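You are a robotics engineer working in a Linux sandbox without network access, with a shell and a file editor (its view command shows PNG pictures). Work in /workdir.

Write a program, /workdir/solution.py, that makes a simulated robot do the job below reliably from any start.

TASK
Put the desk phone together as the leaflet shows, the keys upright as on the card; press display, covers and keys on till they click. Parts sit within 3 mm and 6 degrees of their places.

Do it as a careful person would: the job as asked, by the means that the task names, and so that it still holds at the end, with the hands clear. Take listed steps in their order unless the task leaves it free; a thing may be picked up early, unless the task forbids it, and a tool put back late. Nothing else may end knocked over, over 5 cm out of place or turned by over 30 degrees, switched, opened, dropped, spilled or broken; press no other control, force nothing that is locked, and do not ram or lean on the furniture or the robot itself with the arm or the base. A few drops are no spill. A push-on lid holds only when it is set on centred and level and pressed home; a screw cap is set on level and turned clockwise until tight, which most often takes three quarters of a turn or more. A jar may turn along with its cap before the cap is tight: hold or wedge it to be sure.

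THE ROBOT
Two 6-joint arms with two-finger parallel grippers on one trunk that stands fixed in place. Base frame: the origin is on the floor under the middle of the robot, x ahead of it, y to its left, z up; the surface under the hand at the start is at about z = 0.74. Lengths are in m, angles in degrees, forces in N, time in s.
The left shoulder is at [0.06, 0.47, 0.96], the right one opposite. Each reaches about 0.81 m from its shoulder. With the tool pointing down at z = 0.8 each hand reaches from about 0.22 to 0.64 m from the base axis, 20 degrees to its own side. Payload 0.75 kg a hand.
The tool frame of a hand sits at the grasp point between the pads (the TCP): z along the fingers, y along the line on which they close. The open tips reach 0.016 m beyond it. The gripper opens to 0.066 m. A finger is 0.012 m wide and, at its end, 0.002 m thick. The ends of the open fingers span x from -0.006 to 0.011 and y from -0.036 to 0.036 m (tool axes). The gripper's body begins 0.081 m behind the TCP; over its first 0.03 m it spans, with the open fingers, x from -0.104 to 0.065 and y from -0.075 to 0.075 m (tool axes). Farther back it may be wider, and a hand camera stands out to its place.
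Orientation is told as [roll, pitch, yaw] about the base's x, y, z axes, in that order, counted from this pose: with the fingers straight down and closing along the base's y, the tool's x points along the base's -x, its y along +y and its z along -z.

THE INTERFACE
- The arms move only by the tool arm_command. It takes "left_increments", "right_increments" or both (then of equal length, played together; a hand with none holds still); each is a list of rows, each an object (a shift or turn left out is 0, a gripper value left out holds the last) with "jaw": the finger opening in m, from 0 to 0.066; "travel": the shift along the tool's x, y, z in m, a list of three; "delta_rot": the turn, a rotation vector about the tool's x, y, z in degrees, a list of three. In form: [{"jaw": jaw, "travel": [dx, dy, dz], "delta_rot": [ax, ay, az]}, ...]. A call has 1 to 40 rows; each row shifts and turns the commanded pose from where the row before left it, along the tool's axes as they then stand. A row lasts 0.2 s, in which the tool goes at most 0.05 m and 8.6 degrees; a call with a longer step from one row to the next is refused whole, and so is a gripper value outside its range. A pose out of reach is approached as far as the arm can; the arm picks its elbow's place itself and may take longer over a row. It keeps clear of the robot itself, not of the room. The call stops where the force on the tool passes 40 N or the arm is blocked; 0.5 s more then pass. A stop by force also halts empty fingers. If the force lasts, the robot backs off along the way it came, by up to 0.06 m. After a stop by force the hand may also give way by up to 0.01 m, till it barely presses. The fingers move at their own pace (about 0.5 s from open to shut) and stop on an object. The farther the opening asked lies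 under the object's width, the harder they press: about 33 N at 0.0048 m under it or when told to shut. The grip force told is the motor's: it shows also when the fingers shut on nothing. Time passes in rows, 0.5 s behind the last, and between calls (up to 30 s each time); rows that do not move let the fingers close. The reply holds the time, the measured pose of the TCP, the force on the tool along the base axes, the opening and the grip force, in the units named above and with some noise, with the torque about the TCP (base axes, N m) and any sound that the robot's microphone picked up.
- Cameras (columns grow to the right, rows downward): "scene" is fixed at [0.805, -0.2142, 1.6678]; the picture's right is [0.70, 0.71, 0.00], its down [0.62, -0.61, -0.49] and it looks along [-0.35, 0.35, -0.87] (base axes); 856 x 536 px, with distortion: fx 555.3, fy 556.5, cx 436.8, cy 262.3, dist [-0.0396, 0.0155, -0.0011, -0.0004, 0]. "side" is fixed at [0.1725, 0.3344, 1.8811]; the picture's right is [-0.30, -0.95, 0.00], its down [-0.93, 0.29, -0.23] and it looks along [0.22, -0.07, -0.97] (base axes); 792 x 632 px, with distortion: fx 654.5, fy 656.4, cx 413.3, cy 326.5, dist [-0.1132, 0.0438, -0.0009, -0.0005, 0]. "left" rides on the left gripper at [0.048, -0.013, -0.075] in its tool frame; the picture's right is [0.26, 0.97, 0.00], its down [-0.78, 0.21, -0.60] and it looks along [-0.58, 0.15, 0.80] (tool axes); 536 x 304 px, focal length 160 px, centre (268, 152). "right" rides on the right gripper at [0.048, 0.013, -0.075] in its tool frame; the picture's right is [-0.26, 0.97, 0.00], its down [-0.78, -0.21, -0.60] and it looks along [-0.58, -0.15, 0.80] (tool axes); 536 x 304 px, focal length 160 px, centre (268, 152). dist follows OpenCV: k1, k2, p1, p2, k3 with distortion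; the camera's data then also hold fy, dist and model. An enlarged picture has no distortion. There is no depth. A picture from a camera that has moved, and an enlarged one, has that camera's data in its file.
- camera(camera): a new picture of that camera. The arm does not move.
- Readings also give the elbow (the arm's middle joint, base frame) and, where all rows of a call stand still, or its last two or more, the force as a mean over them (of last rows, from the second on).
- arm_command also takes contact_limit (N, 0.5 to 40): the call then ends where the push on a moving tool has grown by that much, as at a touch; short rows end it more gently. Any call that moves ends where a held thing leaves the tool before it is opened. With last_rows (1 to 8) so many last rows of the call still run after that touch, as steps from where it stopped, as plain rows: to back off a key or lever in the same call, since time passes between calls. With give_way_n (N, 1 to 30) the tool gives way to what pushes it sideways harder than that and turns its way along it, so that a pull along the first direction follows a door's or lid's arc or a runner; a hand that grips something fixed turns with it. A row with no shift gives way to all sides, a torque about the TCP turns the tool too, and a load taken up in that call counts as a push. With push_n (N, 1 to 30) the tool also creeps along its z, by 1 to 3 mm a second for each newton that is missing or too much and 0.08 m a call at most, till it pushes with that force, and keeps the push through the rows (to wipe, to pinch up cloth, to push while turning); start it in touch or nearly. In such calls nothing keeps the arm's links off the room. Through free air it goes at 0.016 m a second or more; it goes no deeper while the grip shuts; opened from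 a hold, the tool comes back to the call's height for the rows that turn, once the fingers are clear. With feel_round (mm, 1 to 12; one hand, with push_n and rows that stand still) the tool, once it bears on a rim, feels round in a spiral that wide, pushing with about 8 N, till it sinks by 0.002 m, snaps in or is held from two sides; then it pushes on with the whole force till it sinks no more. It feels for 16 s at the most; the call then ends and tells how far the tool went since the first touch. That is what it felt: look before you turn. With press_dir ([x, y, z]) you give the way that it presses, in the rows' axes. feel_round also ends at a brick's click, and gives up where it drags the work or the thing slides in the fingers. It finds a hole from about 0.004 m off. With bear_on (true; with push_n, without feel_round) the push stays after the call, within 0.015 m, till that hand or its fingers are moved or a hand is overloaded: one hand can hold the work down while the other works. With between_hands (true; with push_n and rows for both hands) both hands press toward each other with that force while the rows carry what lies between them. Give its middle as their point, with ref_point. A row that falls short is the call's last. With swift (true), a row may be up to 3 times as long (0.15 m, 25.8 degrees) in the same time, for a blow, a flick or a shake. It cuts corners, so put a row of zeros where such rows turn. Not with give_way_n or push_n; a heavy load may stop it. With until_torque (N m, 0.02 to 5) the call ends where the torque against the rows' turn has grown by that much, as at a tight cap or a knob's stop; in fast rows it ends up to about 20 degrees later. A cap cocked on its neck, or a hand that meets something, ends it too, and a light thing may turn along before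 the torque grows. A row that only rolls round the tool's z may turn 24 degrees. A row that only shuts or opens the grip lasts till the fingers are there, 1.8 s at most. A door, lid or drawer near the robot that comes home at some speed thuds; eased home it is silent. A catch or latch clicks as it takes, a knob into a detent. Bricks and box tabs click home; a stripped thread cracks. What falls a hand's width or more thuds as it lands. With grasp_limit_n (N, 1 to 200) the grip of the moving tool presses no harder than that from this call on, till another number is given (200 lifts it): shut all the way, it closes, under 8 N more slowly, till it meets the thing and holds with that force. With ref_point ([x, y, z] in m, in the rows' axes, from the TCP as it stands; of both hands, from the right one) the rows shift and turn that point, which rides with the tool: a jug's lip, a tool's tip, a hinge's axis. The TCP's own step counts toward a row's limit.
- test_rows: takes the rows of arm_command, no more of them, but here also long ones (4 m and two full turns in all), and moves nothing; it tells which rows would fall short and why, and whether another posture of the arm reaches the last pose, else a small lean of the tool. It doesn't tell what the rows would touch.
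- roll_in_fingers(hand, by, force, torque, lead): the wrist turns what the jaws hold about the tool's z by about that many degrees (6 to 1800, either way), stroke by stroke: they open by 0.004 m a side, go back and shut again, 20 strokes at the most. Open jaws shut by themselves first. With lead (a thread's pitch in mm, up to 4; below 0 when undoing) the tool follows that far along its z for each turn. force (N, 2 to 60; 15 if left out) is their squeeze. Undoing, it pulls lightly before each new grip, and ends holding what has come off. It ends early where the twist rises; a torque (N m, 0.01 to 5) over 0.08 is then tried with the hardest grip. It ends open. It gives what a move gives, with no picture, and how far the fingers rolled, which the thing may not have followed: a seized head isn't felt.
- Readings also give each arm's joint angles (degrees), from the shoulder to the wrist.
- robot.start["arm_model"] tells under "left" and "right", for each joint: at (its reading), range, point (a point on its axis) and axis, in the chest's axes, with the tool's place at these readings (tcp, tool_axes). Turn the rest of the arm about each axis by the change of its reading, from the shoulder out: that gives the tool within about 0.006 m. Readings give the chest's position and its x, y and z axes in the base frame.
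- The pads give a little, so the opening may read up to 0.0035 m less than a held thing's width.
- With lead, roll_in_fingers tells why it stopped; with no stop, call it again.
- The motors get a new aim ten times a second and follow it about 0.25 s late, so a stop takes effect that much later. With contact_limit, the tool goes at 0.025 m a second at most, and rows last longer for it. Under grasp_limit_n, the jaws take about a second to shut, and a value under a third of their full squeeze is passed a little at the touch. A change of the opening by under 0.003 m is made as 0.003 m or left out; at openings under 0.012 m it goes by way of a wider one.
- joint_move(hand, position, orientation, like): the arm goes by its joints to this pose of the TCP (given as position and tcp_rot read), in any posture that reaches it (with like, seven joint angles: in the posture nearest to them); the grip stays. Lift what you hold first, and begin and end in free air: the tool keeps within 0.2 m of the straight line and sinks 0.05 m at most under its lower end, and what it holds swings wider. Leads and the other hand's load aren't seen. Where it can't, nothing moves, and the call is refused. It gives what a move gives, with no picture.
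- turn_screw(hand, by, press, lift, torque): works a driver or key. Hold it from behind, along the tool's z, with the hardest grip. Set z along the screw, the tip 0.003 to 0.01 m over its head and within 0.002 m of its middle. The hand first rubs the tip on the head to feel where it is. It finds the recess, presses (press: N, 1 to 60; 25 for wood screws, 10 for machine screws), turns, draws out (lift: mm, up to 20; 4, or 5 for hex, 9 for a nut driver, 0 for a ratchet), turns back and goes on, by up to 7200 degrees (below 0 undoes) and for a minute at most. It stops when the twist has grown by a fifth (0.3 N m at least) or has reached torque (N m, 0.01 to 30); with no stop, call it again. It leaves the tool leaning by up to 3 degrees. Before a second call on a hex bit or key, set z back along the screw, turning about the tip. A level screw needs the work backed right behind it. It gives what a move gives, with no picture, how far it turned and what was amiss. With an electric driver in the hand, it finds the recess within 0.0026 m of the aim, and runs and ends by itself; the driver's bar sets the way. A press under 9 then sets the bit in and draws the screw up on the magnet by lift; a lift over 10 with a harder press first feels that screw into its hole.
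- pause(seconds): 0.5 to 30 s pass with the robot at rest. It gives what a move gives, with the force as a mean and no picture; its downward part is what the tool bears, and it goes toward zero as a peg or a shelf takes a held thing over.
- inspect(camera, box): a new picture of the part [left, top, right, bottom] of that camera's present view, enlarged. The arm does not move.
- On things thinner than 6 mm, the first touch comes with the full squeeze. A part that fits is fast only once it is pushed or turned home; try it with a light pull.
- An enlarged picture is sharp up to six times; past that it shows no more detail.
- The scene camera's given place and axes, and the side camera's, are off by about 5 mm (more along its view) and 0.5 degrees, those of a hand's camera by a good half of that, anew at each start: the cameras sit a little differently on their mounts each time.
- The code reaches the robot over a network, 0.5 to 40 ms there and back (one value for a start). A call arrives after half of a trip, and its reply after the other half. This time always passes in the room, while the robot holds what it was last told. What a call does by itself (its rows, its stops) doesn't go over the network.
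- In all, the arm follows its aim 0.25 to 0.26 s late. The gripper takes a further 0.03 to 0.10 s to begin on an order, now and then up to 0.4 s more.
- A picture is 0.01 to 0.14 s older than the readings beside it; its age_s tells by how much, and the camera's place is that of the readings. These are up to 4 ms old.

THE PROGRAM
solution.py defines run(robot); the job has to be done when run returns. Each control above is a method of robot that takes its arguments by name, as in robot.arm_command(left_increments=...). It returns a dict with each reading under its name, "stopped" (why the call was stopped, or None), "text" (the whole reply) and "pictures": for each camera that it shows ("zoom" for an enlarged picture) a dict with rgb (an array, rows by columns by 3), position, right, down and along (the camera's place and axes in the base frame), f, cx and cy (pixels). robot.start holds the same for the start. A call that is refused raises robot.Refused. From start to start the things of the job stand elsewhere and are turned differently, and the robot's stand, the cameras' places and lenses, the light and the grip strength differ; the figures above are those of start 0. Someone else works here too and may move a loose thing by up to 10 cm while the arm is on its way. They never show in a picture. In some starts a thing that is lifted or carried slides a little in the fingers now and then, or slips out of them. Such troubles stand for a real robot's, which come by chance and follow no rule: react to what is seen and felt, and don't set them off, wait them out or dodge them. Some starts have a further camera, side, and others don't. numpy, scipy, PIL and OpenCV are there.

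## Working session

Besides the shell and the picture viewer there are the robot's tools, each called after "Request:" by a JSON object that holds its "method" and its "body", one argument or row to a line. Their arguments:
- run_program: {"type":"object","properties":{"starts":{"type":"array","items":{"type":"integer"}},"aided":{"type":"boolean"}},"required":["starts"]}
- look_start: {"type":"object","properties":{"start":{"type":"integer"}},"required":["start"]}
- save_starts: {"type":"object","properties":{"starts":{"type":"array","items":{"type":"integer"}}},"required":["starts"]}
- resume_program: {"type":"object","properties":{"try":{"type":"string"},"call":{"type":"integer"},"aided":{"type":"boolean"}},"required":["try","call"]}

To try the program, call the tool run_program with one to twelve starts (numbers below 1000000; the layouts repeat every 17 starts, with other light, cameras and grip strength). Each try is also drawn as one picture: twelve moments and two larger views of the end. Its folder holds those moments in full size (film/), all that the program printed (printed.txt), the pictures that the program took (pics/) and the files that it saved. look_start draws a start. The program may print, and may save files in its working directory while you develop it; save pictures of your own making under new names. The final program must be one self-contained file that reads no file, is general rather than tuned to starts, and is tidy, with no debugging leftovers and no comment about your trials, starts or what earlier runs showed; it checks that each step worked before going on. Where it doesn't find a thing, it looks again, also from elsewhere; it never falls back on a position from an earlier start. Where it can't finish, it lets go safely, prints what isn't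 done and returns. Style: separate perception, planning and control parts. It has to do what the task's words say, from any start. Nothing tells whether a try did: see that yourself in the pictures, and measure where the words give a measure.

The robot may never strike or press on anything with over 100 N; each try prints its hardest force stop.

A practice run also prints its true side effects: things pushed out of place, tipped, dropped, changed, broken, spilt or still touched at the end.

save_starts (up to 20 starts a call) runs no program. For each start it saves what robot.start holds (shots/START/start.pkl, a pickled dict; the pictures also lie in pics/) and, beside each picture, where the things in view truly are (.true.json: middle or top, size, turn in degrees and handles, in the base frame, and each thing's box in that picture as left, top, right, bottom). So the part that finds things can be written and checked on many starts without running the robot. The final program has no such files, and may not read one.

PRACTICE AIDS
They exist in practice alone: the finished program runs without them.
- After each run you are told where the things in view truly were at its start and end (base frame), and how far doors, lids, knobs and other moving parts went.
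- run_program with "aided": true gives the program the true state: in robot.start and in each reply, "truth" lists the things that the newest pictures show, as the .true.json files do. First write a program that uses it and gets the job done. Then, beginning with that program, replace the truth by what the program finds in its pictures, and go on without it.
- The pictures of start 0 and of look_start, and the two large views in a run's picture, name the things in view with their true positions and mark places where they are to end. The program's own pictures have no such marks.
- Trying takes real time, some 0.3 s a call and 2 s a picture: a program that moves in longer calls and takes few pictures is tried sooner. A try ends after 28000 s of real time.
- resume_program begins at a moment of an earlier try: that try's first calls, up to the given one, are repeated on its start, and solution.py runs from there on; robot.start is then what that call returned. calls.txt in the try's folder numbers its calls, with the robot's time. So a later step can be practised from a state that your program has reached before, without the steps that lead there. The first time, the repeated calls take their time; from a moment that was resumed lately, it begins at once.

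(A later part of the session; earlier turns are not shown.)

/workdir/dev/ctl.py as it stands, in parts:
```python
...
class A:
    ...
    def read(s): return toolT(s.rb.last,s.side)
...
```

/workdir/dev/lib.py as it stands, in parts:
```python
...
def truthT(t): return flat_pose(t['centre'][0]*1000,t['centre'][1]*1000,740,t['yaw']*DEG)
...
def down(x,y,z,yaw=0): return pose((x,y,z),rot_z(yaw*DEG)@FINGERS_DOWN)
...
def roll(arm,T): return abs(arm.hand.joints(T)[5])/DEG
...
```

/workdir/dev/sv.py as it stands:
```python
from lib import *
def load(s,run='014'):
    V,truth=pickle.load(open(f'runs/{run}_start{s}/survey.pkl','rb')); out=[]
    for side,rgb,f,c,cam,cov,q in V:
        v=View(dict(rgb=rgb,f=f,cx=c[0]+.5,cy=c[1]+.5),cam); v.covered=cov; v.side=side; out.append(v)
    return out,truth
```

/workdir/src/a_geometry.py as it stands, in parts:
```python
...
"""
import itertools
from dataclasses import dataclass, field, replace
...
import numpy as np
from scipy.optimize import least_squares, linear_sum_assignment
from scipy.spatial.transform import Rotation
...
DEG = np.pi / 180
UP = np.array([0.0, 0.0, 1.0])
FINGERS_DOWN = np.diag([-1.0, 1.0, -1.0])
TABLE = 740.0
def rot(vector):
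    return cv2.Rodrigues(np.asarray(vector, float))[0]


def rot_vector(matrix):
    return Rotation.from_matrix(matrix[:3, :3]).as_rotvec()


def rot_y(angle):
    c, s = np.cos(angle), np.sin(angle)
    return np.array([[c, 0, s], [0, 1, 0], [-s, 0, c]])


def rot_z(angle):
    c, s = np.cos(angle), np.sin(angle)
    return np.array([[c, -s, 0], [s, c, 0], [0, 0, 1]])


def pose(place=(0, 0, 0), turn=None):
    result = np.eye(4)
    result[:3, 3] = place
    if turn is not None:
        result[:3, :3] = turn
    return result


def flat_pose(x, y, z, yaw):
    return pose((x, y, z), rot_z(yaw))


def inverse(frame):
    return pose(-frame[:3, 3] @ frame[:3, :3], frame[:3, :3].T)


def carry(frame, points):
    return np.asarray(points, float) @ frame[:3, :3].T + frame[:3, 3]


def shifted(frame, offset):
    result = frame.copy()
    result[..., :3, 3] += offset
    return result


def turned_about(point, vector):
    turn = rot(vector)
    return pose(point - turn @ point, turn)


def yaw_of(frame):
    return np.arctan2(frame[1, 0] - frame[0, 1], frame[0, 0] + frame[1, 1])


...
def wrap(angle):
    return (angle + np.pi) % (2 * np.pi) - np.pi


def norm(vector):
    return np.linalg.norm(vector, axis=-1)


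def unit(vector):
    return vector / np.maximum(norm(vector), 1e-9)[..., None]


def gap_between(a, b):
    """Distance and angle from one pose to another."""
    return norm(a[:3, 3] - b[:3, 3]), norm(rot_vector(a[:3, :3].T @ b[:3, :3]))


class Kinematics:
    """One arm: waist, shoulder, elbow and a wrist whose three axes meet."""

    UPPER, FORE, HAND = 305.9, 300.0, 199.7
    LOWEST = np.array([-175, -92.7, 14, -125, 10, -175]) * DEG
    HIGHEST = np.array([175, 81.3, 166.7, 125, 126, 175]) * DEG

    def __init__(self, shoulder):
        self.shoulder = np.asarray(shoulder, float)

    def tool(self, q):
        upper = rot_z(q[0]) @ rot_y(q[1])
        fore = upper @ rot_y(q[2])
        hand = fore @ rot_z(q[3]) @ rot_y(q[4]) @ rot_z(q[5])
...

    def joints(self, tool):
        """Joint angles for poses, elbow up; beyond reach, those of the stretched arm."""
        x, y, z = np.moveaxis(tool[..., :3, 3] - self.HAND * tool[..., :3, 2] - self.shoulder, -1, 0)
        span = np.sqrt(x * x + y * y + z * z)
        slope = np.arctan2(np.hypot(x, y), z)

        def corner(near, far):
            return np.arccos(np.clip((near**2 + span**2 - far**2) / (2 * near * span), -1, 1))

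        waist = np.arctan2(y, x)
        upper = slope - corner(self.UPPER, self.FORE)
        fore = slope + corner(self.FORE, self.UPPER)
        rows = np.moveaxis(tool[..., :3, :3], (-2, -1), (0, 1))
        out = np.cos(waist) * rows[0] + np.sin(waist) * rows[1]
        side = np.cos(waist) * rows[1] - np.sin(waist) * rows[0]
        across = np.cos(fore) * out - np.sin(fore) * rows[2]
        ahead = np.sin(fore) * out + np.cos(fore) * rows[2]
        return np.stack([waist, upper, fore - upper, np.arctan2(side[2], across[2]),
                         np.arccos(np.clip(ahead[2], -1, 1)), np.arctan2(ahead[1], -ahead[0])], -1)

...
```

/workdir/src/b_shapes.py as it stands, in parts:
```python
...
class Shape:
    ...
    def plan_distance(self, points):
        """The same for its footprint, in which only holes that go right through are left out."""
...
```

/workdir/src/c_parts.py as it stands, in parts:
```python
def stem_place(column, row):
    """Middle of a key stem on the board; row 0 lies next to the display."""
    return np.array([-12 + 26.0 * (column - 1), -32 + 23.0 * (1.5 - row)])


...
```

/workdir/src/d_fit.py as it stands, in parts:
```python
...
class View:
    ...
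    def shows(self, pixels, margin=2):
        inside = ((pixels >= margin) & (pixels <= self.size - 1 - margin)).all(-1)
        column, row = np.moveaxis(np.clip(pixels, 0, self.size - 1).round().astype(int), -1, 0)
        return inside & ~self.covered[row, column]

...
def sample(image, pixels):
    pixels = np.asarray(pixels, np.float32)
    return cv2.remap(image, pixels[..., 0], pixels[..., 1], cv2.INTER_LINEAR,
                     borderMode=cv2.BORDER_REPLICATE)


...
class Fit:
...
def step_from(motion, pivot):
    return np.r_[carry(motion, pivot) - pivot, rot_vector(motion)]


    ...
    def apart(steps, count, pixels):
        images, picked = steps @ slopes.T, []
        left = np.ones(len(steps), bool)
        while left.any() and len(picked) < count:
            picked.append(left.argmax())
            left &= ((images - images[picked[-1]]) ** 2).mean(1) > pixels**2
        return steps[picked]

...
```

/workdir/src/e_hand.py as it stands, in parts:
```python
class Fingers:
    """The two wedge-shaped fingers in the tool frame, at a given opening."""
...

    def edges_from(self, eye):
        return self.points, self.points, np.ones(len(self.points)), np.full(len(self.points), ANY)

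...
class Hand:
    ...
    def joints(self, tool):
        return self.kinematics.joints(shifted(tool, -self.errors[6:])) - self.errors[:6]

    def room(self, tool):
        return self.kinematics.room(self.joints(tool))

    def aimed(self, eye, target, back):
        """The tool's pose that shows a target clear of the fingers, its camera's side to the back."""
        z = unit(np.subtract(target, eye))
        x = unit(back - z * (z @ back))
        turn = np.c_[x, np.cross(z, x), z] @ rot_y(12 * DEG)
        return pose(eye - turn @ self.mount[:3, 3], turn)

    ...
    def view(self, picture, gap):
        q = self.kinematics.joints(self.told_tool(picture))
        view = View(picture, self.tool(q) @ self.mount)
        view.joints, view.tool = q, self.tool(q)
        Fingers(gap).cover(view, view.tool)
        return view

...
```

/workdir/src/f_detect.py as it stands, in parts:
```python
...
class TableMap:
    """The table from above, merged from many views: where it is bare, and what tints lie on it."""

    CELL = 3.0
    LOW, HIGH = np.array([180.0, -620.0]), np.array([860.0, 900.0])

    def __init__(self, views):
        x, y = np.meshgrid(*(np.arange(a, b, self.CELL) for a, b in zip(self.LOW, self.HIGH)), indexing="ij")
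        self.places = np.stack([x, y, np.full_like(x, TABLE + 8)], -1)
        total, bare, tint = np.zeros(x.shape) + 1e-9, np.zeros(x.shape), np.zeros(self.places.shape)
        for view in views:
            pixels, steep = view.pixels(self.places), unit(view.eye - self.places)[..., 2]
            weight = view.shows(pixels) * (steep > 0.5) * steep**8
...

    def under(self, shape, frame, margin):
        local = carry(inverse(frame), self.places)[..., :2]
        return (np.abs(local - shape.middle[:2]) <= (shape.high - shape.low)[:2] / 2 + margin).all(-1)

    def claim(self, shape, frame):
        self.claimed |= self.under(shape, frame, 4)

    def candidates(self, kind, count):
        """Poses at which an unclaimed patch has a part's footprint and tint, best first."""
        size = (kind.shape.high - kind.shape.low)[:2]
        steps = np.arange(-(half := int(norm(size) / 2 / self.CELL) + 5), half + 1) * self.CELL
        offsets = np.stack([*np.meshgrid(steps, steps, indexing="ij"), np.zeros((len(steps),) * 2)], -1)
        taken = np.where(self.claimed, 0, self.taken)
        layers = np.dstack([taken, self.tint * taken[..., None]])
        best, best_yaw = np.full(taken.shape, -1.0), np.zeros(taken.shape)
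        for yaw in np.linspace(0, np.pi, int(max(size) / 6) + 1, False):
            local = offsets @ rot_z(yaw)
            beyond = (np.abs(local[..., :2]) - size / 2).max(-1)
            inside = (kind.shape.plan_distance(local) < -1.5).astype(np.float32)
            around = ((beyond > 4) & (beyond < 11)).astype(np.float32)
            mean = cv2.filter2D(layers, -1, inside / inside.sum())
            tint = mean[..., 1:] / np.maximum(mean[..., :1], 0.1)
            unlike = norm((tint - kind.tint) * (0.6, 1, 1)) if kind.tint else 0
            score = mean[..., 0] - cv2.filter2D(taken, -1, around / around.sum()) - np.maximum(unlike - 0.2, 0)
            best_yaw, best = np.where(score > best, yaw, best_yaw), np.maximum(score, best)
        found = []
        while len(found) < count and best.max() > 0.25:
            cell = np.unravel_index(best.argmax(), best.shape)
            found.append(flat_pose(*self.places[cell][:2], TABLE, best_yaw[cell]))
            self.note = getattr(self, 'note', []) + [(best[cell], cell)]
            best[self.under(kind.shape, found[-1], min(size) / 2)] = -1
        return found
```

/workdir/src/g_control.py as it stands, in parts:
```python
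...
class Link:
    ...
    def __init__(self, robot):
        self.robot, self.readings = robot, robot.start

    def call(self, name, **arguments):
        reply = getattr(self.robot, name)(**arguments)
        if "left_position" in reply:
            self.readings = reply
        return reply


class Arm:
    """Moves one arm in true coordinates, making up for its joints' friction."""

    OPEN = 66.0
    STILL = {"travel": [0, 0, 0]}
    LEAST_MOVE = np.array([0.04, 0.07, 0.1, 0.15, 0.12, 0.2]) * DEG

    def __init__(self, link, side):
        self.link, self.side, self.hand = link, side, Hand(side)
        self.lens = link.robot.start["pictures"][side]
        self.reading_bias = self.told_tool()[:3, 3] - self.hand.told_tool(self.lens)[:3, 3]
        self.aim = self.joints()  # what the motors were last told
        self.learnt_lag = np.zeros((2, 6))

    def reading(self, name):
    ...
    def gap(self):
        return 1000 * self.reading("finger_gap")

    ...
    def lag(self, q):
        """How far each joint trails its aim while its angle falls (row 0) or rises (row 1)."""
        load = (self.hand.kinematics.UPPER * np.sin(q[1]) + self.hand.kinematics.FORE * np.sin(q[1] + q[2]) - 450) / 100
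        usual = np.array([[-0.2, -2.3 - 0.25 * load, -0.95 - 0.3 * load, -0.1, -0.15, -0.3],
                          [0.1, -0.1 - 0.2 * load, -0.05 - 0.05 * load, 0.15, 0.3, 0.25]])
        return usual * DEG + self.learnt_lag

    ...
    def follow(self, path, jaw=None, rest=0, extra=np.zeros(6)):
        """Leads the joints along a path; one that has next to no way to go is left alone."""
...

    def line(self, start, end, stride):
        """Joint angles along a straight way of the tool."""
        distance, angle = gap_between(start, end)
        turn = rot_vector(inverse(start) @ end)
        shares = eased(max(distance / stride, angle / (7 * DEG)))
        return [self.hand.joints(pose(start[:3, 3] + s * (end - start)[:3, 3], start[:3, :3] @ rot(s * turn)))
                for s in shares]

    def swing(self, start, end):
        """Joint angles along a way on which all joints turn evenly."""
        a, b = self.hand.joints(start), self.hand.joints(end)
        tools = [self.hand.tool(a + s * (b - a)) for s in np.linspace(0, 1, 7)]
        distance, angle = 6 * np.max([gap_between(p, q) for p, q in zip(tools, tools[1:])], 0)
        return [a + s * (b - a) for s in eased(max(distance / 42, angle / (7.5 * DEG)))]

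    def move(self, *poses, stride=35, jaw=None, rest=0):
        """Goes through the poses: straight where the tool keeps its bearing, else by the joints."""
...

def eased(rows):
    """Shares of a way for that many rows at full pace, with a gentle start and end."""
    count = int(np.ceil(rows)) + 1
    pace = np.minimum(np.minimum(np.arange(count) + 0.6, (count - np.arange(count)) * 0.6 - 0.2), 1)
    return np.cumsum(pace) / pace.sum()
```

Request:
{"method": "run_program", "body": {
  "starts": [0,3,8]
}}

```text
start 0: the program ran to its end; ended at 214 s after 130 calls; force stops 0; side effects: none; picture: runs/015_start0/film.png
truly, at the start (base frame, m): phone tub middle [0.445, 0.2, 0.752], turned -90.0 degrees; circuit board middle [0.324, 0.402, 0.751], turned -91.0 degrees; phone speaker middle [0.293, 0.285, 0.748], turned 159.0 degrees; hook plunger middle [0.349, -0.091, 0.757], turned 50.0 degrees; spare handset middle [0.577, -0.184, 0.758], turned 139.0 degrees; phone display middle [0.277, 0.184, 0.75], turned -83.0 degrees; cradle cover middle [0.342, 0.621, 0.749], turned 163.0 degrees; keypad cover middle [0.541, 0.493, 0.746], turned 90.0 degrees; eight keycap middle [0.252, 0.102, 0.747], turned 47.0 degrees; star keycap middle [0.598, 0.178, 0.747], turned 30.0 degrees; three keycap middle [0.578, 0.073, 0.747], turned -8.0 degrees; five keycap middle [0.46, 0.005, 0.747], turned 104.0 degrees; pound keycap middle [0.589, 0.129, 0.747], turned 29.0 degrees; one keycap middle [0.453, -0.091, 0.747], turned -1.0 degrees; seven keycap middle [0.573, 0.235, 0.747], turned -168.0 degrees; zero keycap middle [0.457, 0.05, 0.747], turned 53.0 degrees
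truly, at the end (base frame, m): phone tub middle [0.445, 0.2, 0.752], turned -90.0 degrees; circuit board middle [0.324, 0.402, 0.751], turned -91.0 degrees; phone speaker middle [0.293, 0.285, 0.748], turned 159.0 degrees; hook plunger middle [0.349, -0.091, 0.757], turned 50.0 degrees; spare handset middle [0.577, -0.184, 0.758], turned 139.0 degrees; phone display middle [0.277, 0.184, 0.75], turned -83.0 degrees; cradle cover middle [0.342, 0.621, 0.749], turned 163.0 degrees; keypad cover middle [0.541, 0.493, 0.746], turned 90.0 degrees; eight keycap middle [0.252, 0.102, 0.747], turned 47.0 degrees; star keycap middle [0.598, 0.178, 0.747], turned 30.0 degrees; three keycap middle [0.578, 0.073, 0.747], turned -8.0 degrees; five keycap middle [0.46, 0.005, 0.747], turned 104.0 degrees; pound keycap middle [0.589, 0.129, 0.747], turned 29.0 degrees; one keycap middle [0.453, -0.091, 0.747], turned -1.0 degrees; seven keycap middle [0.573, 0.235, 0.747], turned -168.0 degrees; zero keycap middle [0.457, 0.05, 0.747], turned 53.0 degrees
direct rms by iteration q0 [0.06 0.08 0.08 0.04 0.02] q3 [0.13 0.14 0.18 0.1  0.08] q4 [0.26 0.24 0.22 0.25 0.16] q1,q2 end [0.05 0.09]
runup.5 rms by iteration q0 [0.17 0.09 0.12 0.05 0.05] q3 [0.17 0.15 0.11 0.1  0.08] q4 [0.21 0.23 0.15 0.29 0.22] q1,q2 end [0.07 0.08]
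runup1 rms by iteration q0 [0.02 0.05 0.12 0.03 0.12] q3 [0.08 0.08 0.25 0.18 0.16] q4 [0.3  0.26 0.19 0.15 0.21] q1,q2 end [0.08 0.05]
dither rms by iteration q0 [0.08 0.03 0.1  0.05 0.05] q3 [0.2  0.09 0.11 0.11 0.08] q4 [0.22 0.13 0.17 0.18 0.15] q1,q2 end [0.07 0.05]

start 3: the program ran to its end; ended at 211 s after 130 calls; force stops 0; side effects: none; picture: runs/015_start3/film.png
truly, at the start (base frame, m): phone tub middle [0.471, 0.194, 0.752], turned -89.0 degrees; circuit board middle [0.391, 0.419, 0.751], turned 79.0 degrees; phone speaker middle [0.34, 0.224, 0.748], turned -2.0 degrees; hook plunger middle [0.3, -0.115, 0.757], turned -77.0 degrees; spare handset middle [0.533, -0.206, 0.758], turned -34.0 degrees; phone display middle [0.334, -0.058, 0.75], turned -4.0 degrees; cradle cover middle [0.404, 0.63, 0.749], turned -72.0 degrees; keypad cover middle [0.622, 0.435, 0.746], turned 7.0 degrees; eight keycap middle [0.552, 0.022, 0.747], turned -13.0 degrees; star keycap middle [0.293, 0.265, 0.747], turned -168.0 degrees; three keycap middle [0.621, 0.139, 0.747], turned -26.0 degrees; five keycap middle [0.484, -0.074, 0.747], turned 146.0 degrees; pound keycap middle [0.587, -0.043, 0.747], turned 156.0 degrees; one keycap middle [0.62, 0.308, 0.747], turned 67.0 degrees; seven keycap middle [0.426, 0.051, 0.747], turned 129.0 degrees; zero keycap middle [0.34, 0.047, 0.747], turned -117.0 degrees
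truly, at the end (base frame, m): phone tub middle [0.471, 0.194, 0.752], turned -89.0 degrees; circuit board middle [0.391, 0.419, 0.751], turned 79.0 degrees; phone speaker middle [0.34, 0.224, 0.748], turned -2.0 degrees; hook plunger middle [0.3, -0.115, 0.757], turned -77.0 degrees; spare handset middle [0.533, -0.206, 0.758], turned -34.0 degrees; phone display middle [0.334, -0.058, 0.75], turned -4.0 degrees; cradle cover middle [0.404, 0.63, 0.749], turned -72.0 degrees; keypad cover middle [0.622, 0.435, 0.746], turned 7.0 degrees; eight keycap middle [0.552, 0.022, 0.747], turned -13.0 degrees; star keycap middle [0.293, 0.265, 0.747], turned -168.0 degrees; three keycap middle [0.621, 0.139, 0.747], turned -26.0 degrees; five keycap middle [0.484, -0.074, 0.747], turned 146.0 degrees; pound keycap middle [0.587, -0.043, 0.747], turned 156.0 degrees; one keycap middle [0.62, 0.308, 0.747], turned 67.0 degrees; seven keycap middle [0.426, 0.051, 0.747], turned 129.0 degrees; zero keycap middle [0.34, 0.047, 0.747], turned -117.0 degrees
direct rms by iteration q0 [0.08 0.06 0.09 0.03 0.05] q3 [0.04 0.07 0.12 0.02 0.05] q4 [0.11 0.11 0.03 0.05 0.05] q1,q2 end [0.06 0.13]
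runup.5 rms by iteration q0 [0.05 0.08 0.07 0.09 0.08] q3 [0.14 0.15 0.11 0.14 0.18] q4 [0.17 0.27 0.33 0.08 0.1 ] q1,q2 end [0.08 0.12]
runup1 rms by iteration q0 [0.1  0.06 0.08 0.1  0.07] q3 [0.15 0.27 0.13 0.16 0.07] q4 [0.2  0.25 0.16 0.28 0.22] q1,q2 end [0.09 0.08]
dither rms by iteration q0 [0.03 0.08 0.07 0.06 0.03] q3 [0.05 0.07 0.11 0.06 0.13] q4 [0.07 0.14 0.15 0.2  0.09] q1,q2 end [0.03 0.09]

start 8: the program ran to its end; ended at 210 s after 130 calls; force stops 0; side effects: none; picture: runs/015_start8/film.png
truly, at the start (base frame, m): phone tub middle [0.502, 0.171, 0.752], turned -90.0 degrees; circuit board middle [0.393, 0.404, 0.751], turned -89.0 degrees; phone speaker middle [0.316, 0.284, 0.748], turned 6.0 degrees; hook plunger middle [0.682, 0.08, 0.757], turned 43.0 degrees; spare handset middle [0.434, -0.233, 0.758], turned -90.0 degrees; phone display middle [0.343, 0.097, 0.75], turned -96.0 degrees; cradle cover middle [0.434, 0.618, 0.749], turned 103.0 degrees; keypad cover middle [0.617, 0.414, 0.746], turned -171.0 degrees; eight keycap middle [0.307, 0.224, 0.747], turned -167.0 degrees; star keycap middle [0.289, 0.003, 0.747], turned 113.0 degrees; three keycap middle [0.668, 0.151, 0.747], turned 176.0 degrees; five keycap middle [0.559, -0.079, 0.747], turned -38.0 degrees; pound keycap middle [0.354, -0.091, 0.747], turned -65.0 degrees; one keycap middle [0.638, 0.06, 0.747], turned 36.0 degrees; seven keycap middle [0.395, -0.019, 0.747], turned -116.0 degrees; zero keycap middle [0.375, 0.218, 0.747], turned 90.0 degrees
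truly, at the end (base frame, m): phone tub middle [0.502, 0.171, 0.752], turned -90.0 degrees; circuit board middle [0.393, 0.404, 0.751], turned -89.0 degrees; phone speaker middle [0.316, 0.284, 0.748], turned 6.0 degrees; hook plunger middle [0.682, 0.08, 0.757], turned 43.0 degrees; spare handset middle [0.434, -0.233, 0.758], turned -90.0 degrees; phone display middle [0.343, 0.097, 0.75], turned -96.0 degrees; cradle cover middle [0.434, 0.618, 0.749], turned 103.0 degrees; keypad cover middle [0.617, 0.414, 0.746], turned -171.0 degrees; eight keycap middle [0.307, 0.224, 0.747], turned -167.0 degrees; star keycap middle [0.289, 0.003, 0.747], turned 113.0 degrees; three keycap middle [0.668, 0.151, 0.747], turned 176.0 degrees; five keycap middle [0.559, -0.079, 0.747], turned -38.0 degrees; pound keycap middle [0.354, -0.091, 0.747], turned -65.0 degrees; one keycap middle [0.638, 0.06, 0.747], turned 36.0 degrees; seven keycap middle [0.395, -0.019, 0.747], turned -116.0 degrees; zero keycap middle [0.375, 0.218, 0.747], turned 90.0 degrees
direct rms by iteration q0 [0.1  0.08 0.07 0.05 0.04] q3 [0.13 0.13 0.07 0.13 0.11] q4 [0.23 0.19 0.12 0.05 0.08] q1,q2 end [0.05 0.23]
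runup.5 rms by iteration q0 [0.06 0.06 0.06 0.06 0.03] q3 [0.14 0.14 0.2  0.12 0.08] q4 [0.22 0.24 0.25 0.15 0.1 ] q1,q2 end [0.05 0.03]
runup1 rms by iteration q0 [0.07 0.08 0.08 0.1  0.09] q3 [0.14 0.16 0.17 0.22 0.22] q4 [0.25 0.29 0.25 0.19 0.19] q1,q2 end [0.1  0.03]
dither rms by iteration q0 [0.05 0.05 0.09 0.05 0.07] q3 [0.12 0.08 0.09 0.11 0.09] q4 [0.07 0.14 0.14 0.17 0.19] q1,q2 end [0.1  0.03]
```

```bash
cd /workdir; python3 - <<'E'
p='src/a_geometry.py'; s=open(p).read()
s=s.replace('''        """Joint angles for poses, elbow up; beyond reach, those of the stretched arm."""
        x, y, z = np.moveaxis(tool[..., :3, 3] - self.HAND * tool[..., :3, 2] - self.shoulder, -1, 0)
        span = np.sqrt(x * x + y * y + z * z)
''','''        """Joint angles for poses, elbow up; beyond reach, those of the stretched arm."""
        x, y, z = np.moveaxis(tool[..., :3, 3] - self.HAND * tool[..., :3, 2] - self.shoulder, -1, 0)
        span = np.minimum(np.sqrt(x * x + y * y + z * z), longest * (self.UPPER + self.FORE))
''').replace("def joints(self, tool):","def joints(self, tool, longest=1.0):")
s=s.replace('''def turned_about(point, vector):''','''def raised(frame, height):
    return shifted(frame, height * UP)


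def levelled(frame, z=TABLE):
    return flat_pose(frame[0, 3], frame[1, 3], z, yaw_of(frame))


def turned_about(point, vector):''')
s=s.replace('''    UPPER, FORE, HAND = 305.9, 300.0, 199.7
''','''    UPPER, FORE, HAND = 305.9, 300.0, 199.7
    STRETCH = 0.9925  # share of the arm's full length that its elbow's limit leaves
''')
s=s.replace("from scipy.optimize import","from scipy.ndimage import minimum_filter1d\nfrom scipy.optimize import")
open(p,'w').write(s)

p='src/e_hand.py'; s=open(p).read()
s=s.replace('''        return self.kinematics.joints(shifted(tool, -self.errors[6:])) - self.errors[:6]
''','''        return self.kinematics.joints(shifted(tool, -self.errors[6:]), Kinematics.STRETCH) - self.errors[:6]

    def slopes(self, q, point):
        """How a point that rides on the tool shifts, and how the tool turns, with each joint."""
        tool = self.tool(q)
        return np.array([step_from(self.tool(q + nudge) @ inverse(tool), carry(tool, point))
                         for nudge in 1e-5 * np.eye(6)]).T / 1e-5
''')
s=s.replace("return self.kinematics.room(self.joints(tool))","return self.kinematics.room(self.joints(tool) + self.errors[:6])")
s=s.replace('''    def edges_from(self, eye):
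        return self.points, self.points,''','''    def edges_from(self, eye):
        return self.points, self.points,''')
open(p,'w').write(s)

p='src/f_detect.py'; s=open(p).read()
s=s[:s.index('    def under(self')]+'''    def under(self, shape, frame, margin):
        """The cells that a part's bounds, grown by a margin, lie over."""
        local = carry(inverse(levelled(frame)), self.places)[..., :2]
        return (np.abs(local - shape.middle[:2]) <= (shape.high - shape.low)[:2] / 2 + margin).all(-1)

    def claim(self, shape, frame):
        self.claimed |= self.under(shape, frame, 4)

    def candidates(self, shape, tint):
        """Poses at which an unclaimed patch has a part's footprint and tint, best first."""
        size = (shape.high - shape.low)[:2]
        half = int(norm(size) / 2 / self.CELL) + 5
        steps = np.arange(-half, half + 1) * self.CELL
        offsets = np.stack([*np.meshgrid(steps, steps, indexing="ij"), np.zeros((len(steps),) * 2)], -1)
        beyond = (np.abs(offsets[..., :2]) - size / 2).max(-1)
        inside, around = shape.plan_distance(offsets) < -1.5, (beyond > 4) & (beyond < 11)
        pattern = (inside / inside.sum() - around / around.sum()).astype(np.float32)
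        taken = np.where(self.claimed, 0, self.taken)
        best, best_yaw = np.full(taken.shape, -1.0), np.zeros(taken.shape)
        for yaw in np.linspace(0, 360, int(max(size) / 3.5), False):
            turned = cv2.warpAffine(pattern, cv2.getRotationMatrix2D((half, half), yaw, 1), pattern.shape)
            score = cv2.filter2D(taken, -1, turned, borderType=cv2.BORDER_REPLICATE)
            best_yaw, best = np.where(score > best, yaw * DEG, best_yaw), np.maximum(score, best)
        found = []
        while len(found) < 30 and best.max() > 0.5:
            cell = np.unravel_index(best.argmax(), best.shape)
            frame = flat_pose(*self.places[cell][:2], TABLE, best_yaw[cell])
            weight = self.under(shape, frame, -1.5) * taken + 1e-9
            unlike = norm((np.tensordot(weight, self.tint, 2) / weight.sum() - tint) * (0.6, 1, 1)) if tint else 0
            found.append((best[cell] - max(unlike - 0.2, 0), frame))
            best[self.under(shape, frame, min(size) / 2)] = -1
        return [frame for score, frame in sorted(found, key=lambda pair: -pair[0]) if score > 0.4]

    def blocked(self):
        """Cells off the table or under something large that is no part, as the leaflet is."""
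        unknown = ((self.taken > 0.5) & ~self.claimed).astype(np.uint8)
        return cv2.morphologyEx(unknown, cv2.MORPH_OPEN, np.ones((9, 9), np.uint8)) > 0

    def far_edge(self):
        """For each y of the map, the x at which the free top ends on the far side."""
        x = self.places[..., 0]
        return minimum_filter1d(np.where(self.blocked() & (x > 560), x, self.HIGH[0]).min(0), 11)


def key_face(view, frame):
    """The ink on a key's top as it reads in the key's own axes, 2 pixels a millimetre."""
    y, x = np.mgrid[6.875:-7:-0.25, -7.875:8:0.25]
    pixels = view.pixels(carry(frame, np.stack([x, y, np.full_like(x, KEY.high[2])], -1)))
    grey = sample(view.rgb, pixels).astype(np.float32).mean(-1)
    ink = np.clip(0.92 - grey / (np.percentile(grey, 80) + 1), 0, 1) * view.shows(pixels)
    return cv2.resize(ink.astype(np.float32), None, fx=0.5, fy=0.5, interpolation=cv2.INTER_AREA)
'''
open(p,'w').write(s)

p='src/g_control.py'; s=open(p).read()
s=s.replace('''        self.robot, self.readings = robot, robot.start
''','''        self.robot, self.readings = robot, robot.start
        self.clicks = 0
''').replace('''            self.readings = reply
''','''            self.readings = reply
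        self.clicks += any(sound in str(reply.get("heard")) for sound in ("snap", "click"))
''')
s=s.replace('''    LEAST_MOVE = np.array([0.04, 0.07, 0.1, 0.15, 0.12, 0.2]) * DEG
''','''    LEAST_MOVE = np.array([0.03, 0.05, 0.1, 0.08, 0.08, 0.15]) * DEG
    STIFFNESS = np.array([300, 330, 200, 100, 100, 50]) * 1000.0  # N mm per radian
''')
a=s.index('    def line(self, start'); b=s.index('def eased(')
s=s[:a]+'''    def move(self, target, stride=35, jaw=None, rest=0):
        return self.follow(self.hand.line(self.tool(), target, stride), jaw, rest)

    def fine_step(self, target, point, lever):
        """The joint step to a near pose that leaves the elbow alone, and what each joint does.

        A turn counts as much as the shift that it makes at the end of the lever.
        """
        tool, weight = self.tool(), np.repeat((1.0, lever), 3)
        slopes = self.hand.slopes(self.joints(), point) * weight[:, None] * (1, 1, 0, 1, 1, 1)
        wanted = weight * step_from(target @ inverse(tool), carry(tool, point))
        return np.linalg.lstsq(slopes, wanted, rcond=1e-6)[0], slopes

    def line_up(self, target, point, lever, tolerance, tries):
        """Sets waist and wrist so that the shoulder alone will lower the tool to the target.

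        Shoulder and elbow jump when they reverse, so they take no part. Returns the miss.
        """
        extra = np.zeros(6)
        for attempt in range(tries + 1):
            before = self.joints()
            step, slopes = self.fine_step(target, point, lever)
            step[1] = 0
            miss = norm(slopes @ step)
            if miss < tolerance or attempt == tries or not self.follow([before + step], extra=extra):
                return miss
            done = self.joints() - before
            extra = np.where(np.abs(done) < 0.4 * np.abs(step), extra + np.clip(step - done, -0.2 * DEG, 0.2 * DEG), 0)

    def lower(self, target, point):
        """Lowers the point to the target's height by the shoulder alone. Returns what is left."""
        def above():
            return (carry(self.tool(), point) - carry(target, point))[2]

        if above() > 0.4:
            q = self.joints()
            step = np.eye(6)[1] * above() / -self.hand.slopes(q, point)[2, 1]
            self.follow([q + share * step for share in eased(above() / 4)])
        return above()

    def push(self, newtons, point):
        """Bears down harder with a point that already rests on something."""
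        step = -newtons * self.hand.slopes(self.joints(), point)[2] / self.STIFFNESS
        return self.play([self.aim + step / 2, self.aim + step], rest=1)

    def relax(self):
        """Takes any push off, so that the joints' friction alone holds the arm."""
        q = self.joints()
        self.play([(self.aim + q + self.lag(q).mean(0)) / 2, q + self.lag(q).mean(0)])

    def grip(self, jaw):
        self.play([], jaw)
        return self.gap()
'''
s=s.rstrip()+'\n'
open(p,'w').write(s)

p='src/e_hand.py'; s=open(p).read()
s=s.replace('''    def aimed(self, eye''','''    def line(self, start, end, stride):
        """Joint angles along a straight way of the tool, a stride apart."""
        distance, angle = gap_between(start, end)
        turn = rot_vector(inverse(start) @ end)
        return [self.joints(pose(start[:3, 3] + s * (end - start)[:3, 3], start[:3, :3] @ rot(s * turn)))
                for s in eased(max(distance / stride, angle / (7 * DEG)))]

    def swing(self, start, end):
        """Joint angles along a way on which all joints turn evenly."""
        tools = [self.tool(start + s * (end - start)) for s in np.linspace(0, 1, 7)]
        distance, angle = 6 * np.max([gap_between(a, b) for a, b in zip(tools, tools[1:])], 0)
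        return [start + s * (end - start) for s in eased(max(distance / 42, angle / (7.5 * DEG)))]

    def aimed(self, eye''')
open(p,'w').write(s)
p='src/a_geometry.py'; s=open(p).read()
s=s.replace('''class Kinematics:''','''def eased(rows):
    """Shares of a way for that many rows at full pace, with a gentle start and end."""
    count = int(np.ceil(rows)) + 1
    pace = np.minimum(np.minimum(np.arange(count) + 0.6, (count - np.arange(count)) * 0.6 - 0.2), 1)
    return np.cumsum(pace) / pace.sum()


class Kinematics:''')
open(p,'w').write(s)
E
cat > src/h_plan.py <<'E'


# ======================================================================================
# Planning
# ======================================================================================

@dataclass(eq=False)
class Thing:
    kind: Kind
    frame: np.ndarray
    name: str
    fitted: bool = False  # it is the tub, or sits in it

    @property
    def body(self):
        return self.kind.shape, self.frame

    @property
    def corners(self):
        return carry(self.frame, self.kind.shape.corners)


@functools.cache
def gripper_points(opening):
    """Points on the fingers and the gripper's body, and the room that each should keep."""
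    rows = [(x, side * (opening / 2 + y), 15.6 - up, 0.04 * up)
            for up in (0, 2, 4, 7, 10, 14, 19, 25, 32, 42, 54)
            for x in np.linspace(-0.8 - 0.364 * up, 8.9 + 0.194 * up, 3)
            for y in (0.1 * up, 1.5 + 0.458 * up) for side in (1, -1)]
    rows += [(x, side * (opening / 2 + y), -51, 3) for x in (-26, 29) for y in (6, 28) for side in (1, -1)]
    rows += [(x, y, -81, 4) for x in (-104, -60, 0, 65) for y in np.linspace(-75, 75, 9)]
    rows += [(x, y, -66, 4) for x in (40, 62) for y in (-28, 0, 28)]
    rows += [(x, y, -130, 4) for x in (-125, 60) for y in (-60, 0, 60)]
    table = np.array(rows)
    return table[:, :3], table[:, 3]


class Scene:
    """What is known of the table: the things on it, and the room that is free round them."""

    NEAR_LIMIT, SIDE_LIMITS = 180.0, (-520.0, 900.0)
    LEAFLET_SLOPE = 65 * DEG

    def __init__(self):
        self.things, self.map = {}, None
        self.far_edge = ([0.0], [600.0])

    def use_map(self, table_map):
        self.map = table_map
        self.far_edge = (table_map.places[0, :, 1], table_map.far_edge())

    def bodies(self, without=None):
        return [thing.body for thing in self.things.values() if thing is not without]

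    def phone(self):
        return [thing for thing in self.things.values() if thing.fitted]

    def move_phone(self, motion):
        """Takes over the part of a seen motion that a thing on the table can make."""
        tub = self.things["tub"].frame
        level = levelled(motion @ tub) @ inverse(tub)
        for thing in self.phone():
            thing.frame = level @ thing.frame

    def seats(self, thing):
        """The poses in which a part is home. Display and keys go by the board as it lies."""
        seat = np.array(thing.kind.seat, float)
        if thing.kind.name == "key":
            row, column = divmod(KEY_LAYOUT.index(thing.name[-1]), 3)
            seat[:2] += stem_place(column, row)
        base = self.things["board" if thing.kind.name in ("key", "display") else "tub"]
        return same_ways(thing.kind, base.frame @ pose(seat - base.kind.seat))

    def clearance(self, points, bodies, enough=15.0):
        """How far each point is from the bodies, the table, the leaflet and the robot's stand."""
        x, y, z = points.T
        ramp = (np.interp(y, *self.far_edge) - x) * np.sin(self.LEAFLET_SLOPE) + (z - TABLE) * np.cos(self.LEAFLET_SLOPE)
        distance = np.minimum.reduce([z - TABLE, ramp, x - self.NEAR_LIMIT, y - self.SIDE_LIMITS[0],
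                                      self.SIDE_LIMITS[1] - y, np.full(len(x), enough)])
        for shape, frame in bodies:
            local = carry(inverse(frame), points)
            near = ((local > shape.low - enough) & (local < shape.high + enough)).all(1)
            if near.any():
                distance[near] = np.minimum(distance[near], shape.distance(local[near]))
        return distance

    def hand_clearance(self, tool, opening, bodies):
        points, margins = gripper_points(round(opening))
        return (self.clearance(carry(tool, points), bodies) - margins).min()

    def free_spots(self, thing):
        """Places where a thing could lie in any bearing, with the room that it would have there."""
        table_map = self.map
        taken = table_map.blocked()
        for shape, frame in self.bodies(thing):
            taken |= table_map.under(shape, frame, 0)
        room = cv2.distanceTransform((~taken).astype(np.uint8), cv2.DIST_L2, 5) * table_map.CELL
        return table_map.places[..., :2], room - norm(thing.kind.shape.high[:2])


def same_ways(kind, frame):
    return [frame @ pose(turn=rot_z(2 * np.pi * i / kind.turns)) for i in range(kind.turns)]


@dataclass(eq=False)
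class Grasp:
    tool: np.ndarray  # the tool's pose in the part's frame
    width: float
    cost: float


@functools.cache
def grasps_for(kind):
    """All ways to hold a part, the fingers leaning within the gripped faces; best first."""
    grasps = []
    for grip, flip, lean in itertools.product(kind.grips, (0, 180), (0, -10, 10, -20, 20, -28, 28, -36, -44)):
        turn = rot_z((grip.facing + flip) * DEG) @ FINGERS_DOWN @ rot_y(lean * DEG)
        tool = pose(grip.place + turn @ (grip.overlap * UP - Fingers.TIP), turn)
        grasps.append(Grasp(tool, grip.width, grip.cost + (lean / 18) ** 2))
    return sorted(grasps, key=lambda grasp: grasp.cost)


@dataclass
class Plan:
    """A hand takes a part that lies at `start` by a grasp, and leaves it at `end`."""
    cost: float
    side: str = None
    grasp: Grasp = None
    start: np.ndarray = None
    end: np.ndarray = None
    home: bool = False


class Planner:
    """Chooses grasps, places to set things down, places to look from and ways through the air."""

    RELAY_COST = 7.0

    def __init__(self, scene, hands):
        self.scene, self.hands = scene, hands

    def pose_cost(self, side, thing, grasp, frame, play):
        """How awkward it is to hold a part at a pose, with that much play for each finger."""
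        tool = frame @ grasp.tool
        room = self.hands[side].room(tool) / DEG
        if room < 3:
            return np.inf
        opening = min(grasp.width + 2 * play, Arm.OPEN)
        others = self.scene.hand_clearance(tool, opening, self.scene.bodies(thing))
        if others < -0.5 or self.scene.hand_clearance(tool, grasp.width + 4, [(thing.kind.shape, frame)]) < 0.5:
            return np.inf
        return 40 / room + 6 / (others + 1.5)

    def best_way(self, side, thing, grasp, frames, play):
        return min(((self.pose_cost(side, thing, grasp, frame, play), frame) for frame in frames),
                   key=lambda pair: pair[0])

    def options(self, side, thing, frames, play):
        """Cost, grasp and pose for each grasp that works at one of the poses; best first."""
        found = [(*self.best_way(side, thing, grasp, frames, play), grasp) for grasp in grasps_for(thing.kind)]
        return sorted(((cost + grasp.cost, grasp, frame) for cost, frame, grasp in found if cost < np.inf),
                      key=lambda option: option[0])

    def direct(self, thing, frame, endings):
        """The best plan that takes a part from a pose straight to its seat."""
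        best = Plan(np.inf)
        for cost, side, grasp, seat in endings:
            if cost < best.cost:
                more, start = self.best_way(side, thing, grasp, same_ways(thing.kind, frame), 3)
                if cost + more < best.cost:
                    best = Plan(cost + more, side, grasp, start, seat, True)
        return best

    def spots(self, thing, sides, count):
        """Roomy places on the table within easy reach of the given arms."""
        places, room = self.scene.free_spots(thing)
        reach = np.max([norm(places - self.hands[side].kinematics.shoulder[:2]) for side in sides], 0)
        worth = (np.minimum(room, 35) - 0.25 * np.maximum(reach - 520, 0) - 0.02 * norm(places - thing.frame[:2, 3])
                 - 0.5 * np.maximum(300 - places[..., 0], 0))
        worth[room < 6] = -np.inf
        found = []
        while len(found) < count and worth.max() > -np.inf:
            found.append(places[np.unravel_index(worth.argmax(), worth.shape)])
            worth[norm(places - found[-1]) < 60] = -np.inf
        return found

    def plan(self, thing):
        """Takes a part to its seat, or else to a spot from which it can be taken there."""
        endings = sorted(((cost, side, grasp, seat) for side in self.hands
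                          for cost, grasp, seat in self.options(side, thing, self.scene.seats(thing), 1.5)),
                         key=lambda ending: ending[0])
        best = self.direct(thing, thing.frame, endings)
        if not endings or best.cost < endings[0][0] + self.RELAY_COST + 3:
            return best
        for side in self.hands:
            starts = self.options(side, thing, same_ways(thing.kind, thing.frame), 3)[:4]
            for spot in self.spots(thing, {side, endings[0][1]}, 4) if starts else ():
                for yaw in np.arange(12 // thing.kind.turns) * 30 * DEG:
                    end = flat_pose(*spot, TABLE, yaw)
                    onward = self.direct(thing, end, endings[:6]).cost + self.RELAY_COST - 3
                    for cost, grasp, start in starts:
                        if onward + cost < best.cost:
                            more, way = self.best_way(side, thing, grasp, same_ways(thing.kind, end), 3)
                            if onward + cost + more < best.cost:
                                best = Plan(onward + cost + more, side, grasp, start, way)
        return best

    def opening(self, thing, grasp, frame, least):
        """The widest useful opening of the fingers round a part at a pose."""
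        for play in (9, 7, 5, 4, 3, 2):
            opening = min(grasp.width + 2 * play, Arm.OPEN)
            bodies = [*self.scene.bodies(thing), (thing.kind.shape, frame)]
            if play > least and self.scene.hand_clearance(frame @ grasp.tool, opening, bodies) > 1 + play / 4:
                return opening
        return min(grasp.width + 2 * least, Arm.OPEN)

    def viewpoint(self, target, distance, sides, swerve=0.0):
        """An arm, and a pose of its tool, that show a target from as nearly above as may be."""
        for slant, side in itertools.product(np.array([10, 22, 34, 45, 55]) * DEG, sides):
            hand = self.hands[side]
            back = rot_z(swerve) @ unit((hand.kinematics.shoulder - target) * (1, 1, 0))
            for lean, facing in ((slant, back), (-slant, back), (slant, np.array([-1.0, 0, 0]))):
                tool = hand.aimed(target + distance * (np.sin(lean) * back + np.cos(lean) * UP), target, facing)
                if hand.room(tool) > 6 * DEG and self.scene.hand_clearance(tool, Arm.OPEN, self.scene.bodies()) > 9:
                    return side, tool
        return None, None

    def route(self, side, start, goal, opening, thing=None, held=None):
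        """Joint angles along a clear way: straight up, across as low as is safe, straight down."""
        hand, bodies = self.hands[side], self.scene.bodies(thing)
        points, margins = gripper_points(round(opening))
        if thing:
            load = carry(held, thing.kind.shape.points[::7])
            points, margins = np.vstack([points, load]), np.r_[margins, np.zeros(len(load))]
        best = (-np.inf, None)
        for height, inward in ((55, 0), (75, 0), (55, 1), (110, 0), (90, 1), (160, 1)):
            a, b = (raised(tool, max(TABLE + height - carry(tool, points)[:, 2].min(), 0)) for tool in (start, goal))
            stops = [hand.joints(a), hand.joints(b)]
            if inward:
                via = hand.joints(pose(hand.kinematics.shoulder + (400, 0, max(a[2, 3], b[2, 3]) - 960), FINGERS_DOWN))
                via[[0, 5]] = np.mean(stops, 0)[[0, 5]]
                stops.insert(1, via)
            across = [q for ends in zip(stops, stops[1:]) for q in hand.swing(*ends)]
            least = [(self.scene.clearance(carry(hand.tool(q), points), bodies) - margins).min()
                     for q in (stops[0], *across)]
            spare = min(least) - min(least[0], least[-1], 10) + 2
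            path = [*(hand.line(start, a, 30) if a[2, 3] > start[2, 3] + 1 else ()), *across,
                    *(hand.line(b, goal, 25) if b[2, 3] > goal[2, 3] + 1 else ())]
            best = max(best, (spare, path), key=lambda pair: pair[0])
            if spare > 0:
                break
        return best[1]
E
sed -i 's/^import itertools/import functools\nimport itertools/' src/a_geometry.py
cat > dev/t2.py <<'E'
from sv import *
NM={'tub':'phone tub','board':'circuit board','keypad cover':'keypad cover','cradle cover':'cradle cover','handset':'spare handset','display':'phone display','speaker':'phone speaker','plunger':'hook plunger'}
for s in(3,7,15):
    V,truth=load(s); m=TableMap(V); t0=time.time(); out=[]
    for n,k in KINDS.items():
        C=m.candidates(k.shape,k.tint)
        if n!='key':
            T=truthT(truth[NM[n]]); out.append(f"{n[:7]} {len(C)} d{norm((C[0]-T)[:2,3]):.0f} a{wrap(2*(yaw_of(C[0])-yaw_of(T)))/2/DEG:.0f}"); m.claim(k.shape,C[0])
        else:
            out.append(str(len(C)))
            for c in C[:12]: m.claim(KEY,c)
            for nn,t in truth.items():
                if 'keycap' in nn:
                    T=truthT(t); i=min(range(len(C)),key=lambda i:norm((C[i]-T)[:2,3])); out.append(f"{i}:d{norm((C[i]-T)[:2,3]):.0f}")
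    print(s,'%.1fs'%(time.time()-t0),' | '.join(out)); print(m.far_edge()[::14].astype(int))
E
python3 dev/t2.py
```

```text
3 20.2s tub 4 d4 a-1 | board 1 d10 a2 | keypad  3 d10 a0 | cradle  6 d11 a1 | handset 1 d9 a3 | display 4 d4 a4 | speaker 3 d7 a2 | plunger 1 d4 a17 | 16 | 3:d4 | 0:d8 | 11:d7 | 6:d5 | 9:d5 | 4:d9 | 7:d5 | 5:d4
[561 561 561 561 561 561 860 860 860 860 645 642 639 636 636 813 753 750 750 747 747 747 744 744 741 741 741 860 860 860 860 860 860 860 561 561 561]
7 19.4s tub 4 d3 a-1 | board 1 d4 a-2 | keypad  3 d2 a0 | cradle  5 d4 a-0 | handset 1 d3 a-1 | display 3 d3 a-2 | speaker 2 d5 a16 | plunger 1 d6 a-13 | 15 | 6:d4 | 0:d4 | 4:d6 | 11:d1 | 7:d6 | 5:d6 | 1:d5 | 10:d9
[561 561 561 822 860 860 786 744 744 741 741 741 744 741 741 750 747 747 744 744 744 744 741 860 860 860 860 860 860 860 561 561 561 561 561 561 561]
15 18.9s tub 3 d10 a0 | board 1 d2 a-0 | keypad  2 d4 a2 | cradle  6 d3 a-1 | handset 1 d6 a2 | display 5 d2 a3 | speaker 1 d5 a41 | plunger 1 d2 a9 | 18 | 6:d3 | 8:d4 | 1:d4 | 4:d4 | 10:d5 | 5:d4 | 7:d4 | 3:d5
[561 561 561 561 561 860 860 860 860 627 621 612 606 606 860 846 795 738 738 741 744 747 747 750 753 756 756 759 860 860 860 860 860 561 561 561 561]
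```

```bash
cd /workdir; python3 - <<'E'
p='src/f_detect.py'; s=open(p).read()
a=s.index('        local = carry(inverse(levelled(frame))'); b=s.index('    def claim(')
s=s[:a]+'''        corners = carry(frame, shape.corners + margin * np.sign(shape.corners - shape.middle))
        cells = (16 * (corners[:, :2] - self.LOW) / self.CELL)[:, ::-1].round().astype(np.int32)
        return cv2.fillConvexPoly(np.zeros(self.taken.shape, np.uint8), cv2.convexHull(cells), 1, shift=4) > 0

'''+s[b:]
s=s.replace('''            weight = self.under(shape, frame, -1.5) * taken + 1e-9
            unlike = norm((np.tensordot(weight, self.tint, 2) / weight.sum() - tint) * (0.6, 1, 1)) if tint else 0
''','''            cells = self.under(shape, frame, -2.5)
            seen = np.average(self.tint[cells], 0, taken[cells] + 1e-6)
            unlike = norm((seen - tint) * (0.6, 1, 1)) if tint else 0
''').replace("best, best_yaw = np.full(taken.shape, -1.0), np.zeros(taken.shape)","best, best_yaw = np.zeros_like(taken), np.zeros_like(taken)")
s=s.replace("best_yaw, best = np.where(score > best, yaw * DEG, best_yaw), np.maximum(score, best)","best_yaw[score > best], best = yaw * DEG, np.maximum(score, best)")
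s=s.replace("TABLE, best_yaw[cell])","TABLE, float(best_yaw[cell]))")
open(p,'w').write(s)
E
python3 -m cProfile -s tottime dev/t2.py | head -22 | cut -c1-260
```

```text
3 15.9s tub 4 d4 a-1 | board 1 d10 a2 | keypad  3 d10 a0 | cradle  6 d11 a1 | handset 1 d9 a3 | display 4 d4 a4 | speaker 3 d7 a2 | plunger 1 d4 a17 | 16 | 3:d4 | 0:d8 | 11:d7 | 6:d5 | 9:d5 | 4:d9 | 7:d5 | 5:d4
[561 561 561 561 561 561 860 860 860 860 645 642 639 636 636 813 753 750 750 747 747 747 744 744 741 741 741 860 860 860 860 860 860 860 561 561 561]
7 15.6s tub 4 d3 a-1 | board 1 d4 a-2 | keypad  3 d2 a0 | cradle  5 d4 a-0 | handset 1 d3 a-1 | display 3 d3 a-2 | speaker 2 d5 a16 | plunger 1 d6 a-13 | 15 | 6:d4 | 0:d4 | 4:d6 | 11:d1 | 7:d6 | 5:d6 | 1:d5 | 10:d9
[561 561 561 822 860 860 786 744 744 741 741 741 744 741 741 750 747 747 744 744 744 744 741 860 860 860 860 860 860 860 561 561 561 561 561 561 561]
15 16.8s tub 3 d10 a0 | board 1 d2 a-0 | keypad  2 d4 a2 | cradle  4 d3 a-1 | handset 1 d6 a2 | display 5 d2 a3 | speaker 1 d5 a41 | plunger 1 d2 a9 | 18 | 6:d3 | 8:d4 | 1:d4 | 4:d4 | 10:d5 | 5:d4 | 7:d4 | 3:d5
[561 561 561 561 561 860 860 860 860 627 621 612 606 606 860 846 795 738 738 741 744 747 747 750 753 756 756 759 860 860 860 860 860 561 561 561 561]
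         688227 function calls (671248 primitive calls) in 54.309 seconds

   Ordered by: internal time

   ncalls  tottime  percall  cumtime  percall filename:lineno(function)
      915   46.551    0.051   46.551    0.051 {filter2D}
        3    1.081    0.360    3.903    1.301 f_detect.py:15(__init__)
       27    0.904    0.033   48.253    1.787 f_detect.py:46(candidates)
       54    0.714    0.013    0.715    0.013 d_fit.py:22(pixels)
     2584    0.605    0.000    0.605    0.000 {method 'reduce' of 'numpy.ufunc' objects}
       54    0.279    0.005    0.717    0.013 d_fit.py:34(shows)
       54    0.258    0.005    0.589    0.011 f_detect.py:3(tints)
      851    0.211    0.000    0.499    0.001 _linalg.py:2623(norm)
       54    0.210    0.004    0.210    0.004 {remap}
      915    0.182    0.000    0.182    0.000 {warpAffine}
       54    0.172    0.003    0.603    0.011 a_geometry.py:99(unit)
```

```bash
cd /workdir; python3 - <<'E'
p='src/f_detect.py'; s=open(p).read()
s=s.replace("LOW, HIGH = np.array([180.0, -620.0]), np.array([860.0, 900.0])","LOW, HIGH = np.array([150.0, -620.0]), np.array([870.0, 916.0])")
s=s.replace("        best, best_yaw = np.zeros_like","        spectrum = rfft2(np.roll(taken, (-half, -half), (0, 1)))\n        best, best_yaw = np.zeros_like")
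s=s.replace("score = cv2.filter2D(taken, -1, turned, borderType=cv2.BORDER_REPLICATE)","score = irfft2(spectrum * rfft2(turned[::-1, ::-1], taken.shape))")
open(p,'w').write(s)
E
sed -i 's/^from scipy.ndimage/from scipy.fft import irfft2, rfft2\nfrom scipy.ndimage/' src/a_geometry.py
python3 dev/t2.py | head -22 | cut -c1-260
```

```text
3 2.2s tub 3 d4 a-1 | board 1 d10 a2 | keypad  2 d10 a0 | cradle  5 d11 a1 | handset 1 d9 a3 | display 4 d4 a4 | speaker 3 d7 a2 | plunger 1 d4 a17 | 16 | 3:d4 | 2:d8 | 11:d7 | 6:d5 | 9:d5 | 4:d9 | 7:d5 | 5:d4
[561 561 561 561 561 561 870 870 870 870 645 642 639 636 636 813 753 750 750 747 747 747 744 744 741 741 741 870 870 870 870 870 870 870 561 561 561]
7 2.0s tub 3 d3 a-1 | board 1 d4 a-2 | keypad  2 d2 a0 | cradle  4 d4 a-0 | handset 1 d3 a-1 | display 3 d3 a-2 | speaker 2 d5 a16 | plunger 1 d4 a-13 | 15 | 6:d4 | 0:d4 | 3:d6 | 11:d1 | 7:d6 | 5:d6 | 1:d5 | 10:d9
[561 561 561 822 870 870 786 744 744 741 741 741 744 741 741 750 747 747 744 744 744 744 741 870 870 870 870 870 870 870 561 561 561 561 561 561 561]
15 1.7s tub 3 d10 a0 | board 1 d2 a-0 | keypad  2 d4 a2 | cradle  4 d3 a-1 | handset 1 d6 a2 | display 5 d2 a3 | speaker 1 d5 a41 | plunger 1 d2 a9 | 18 | 6:d3 | 8:d4 | 1:d4 | 4:d4 | 10:d5 | 5:d4 | 7:d4 | 3:d5
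[561 561 561 561 561 870 870 870 870 627 621 612 606 606 870 846 795 738 738 741 744 747 747 750 753 756 756 759 870 870 870 870 870 561 561 561 561]
```

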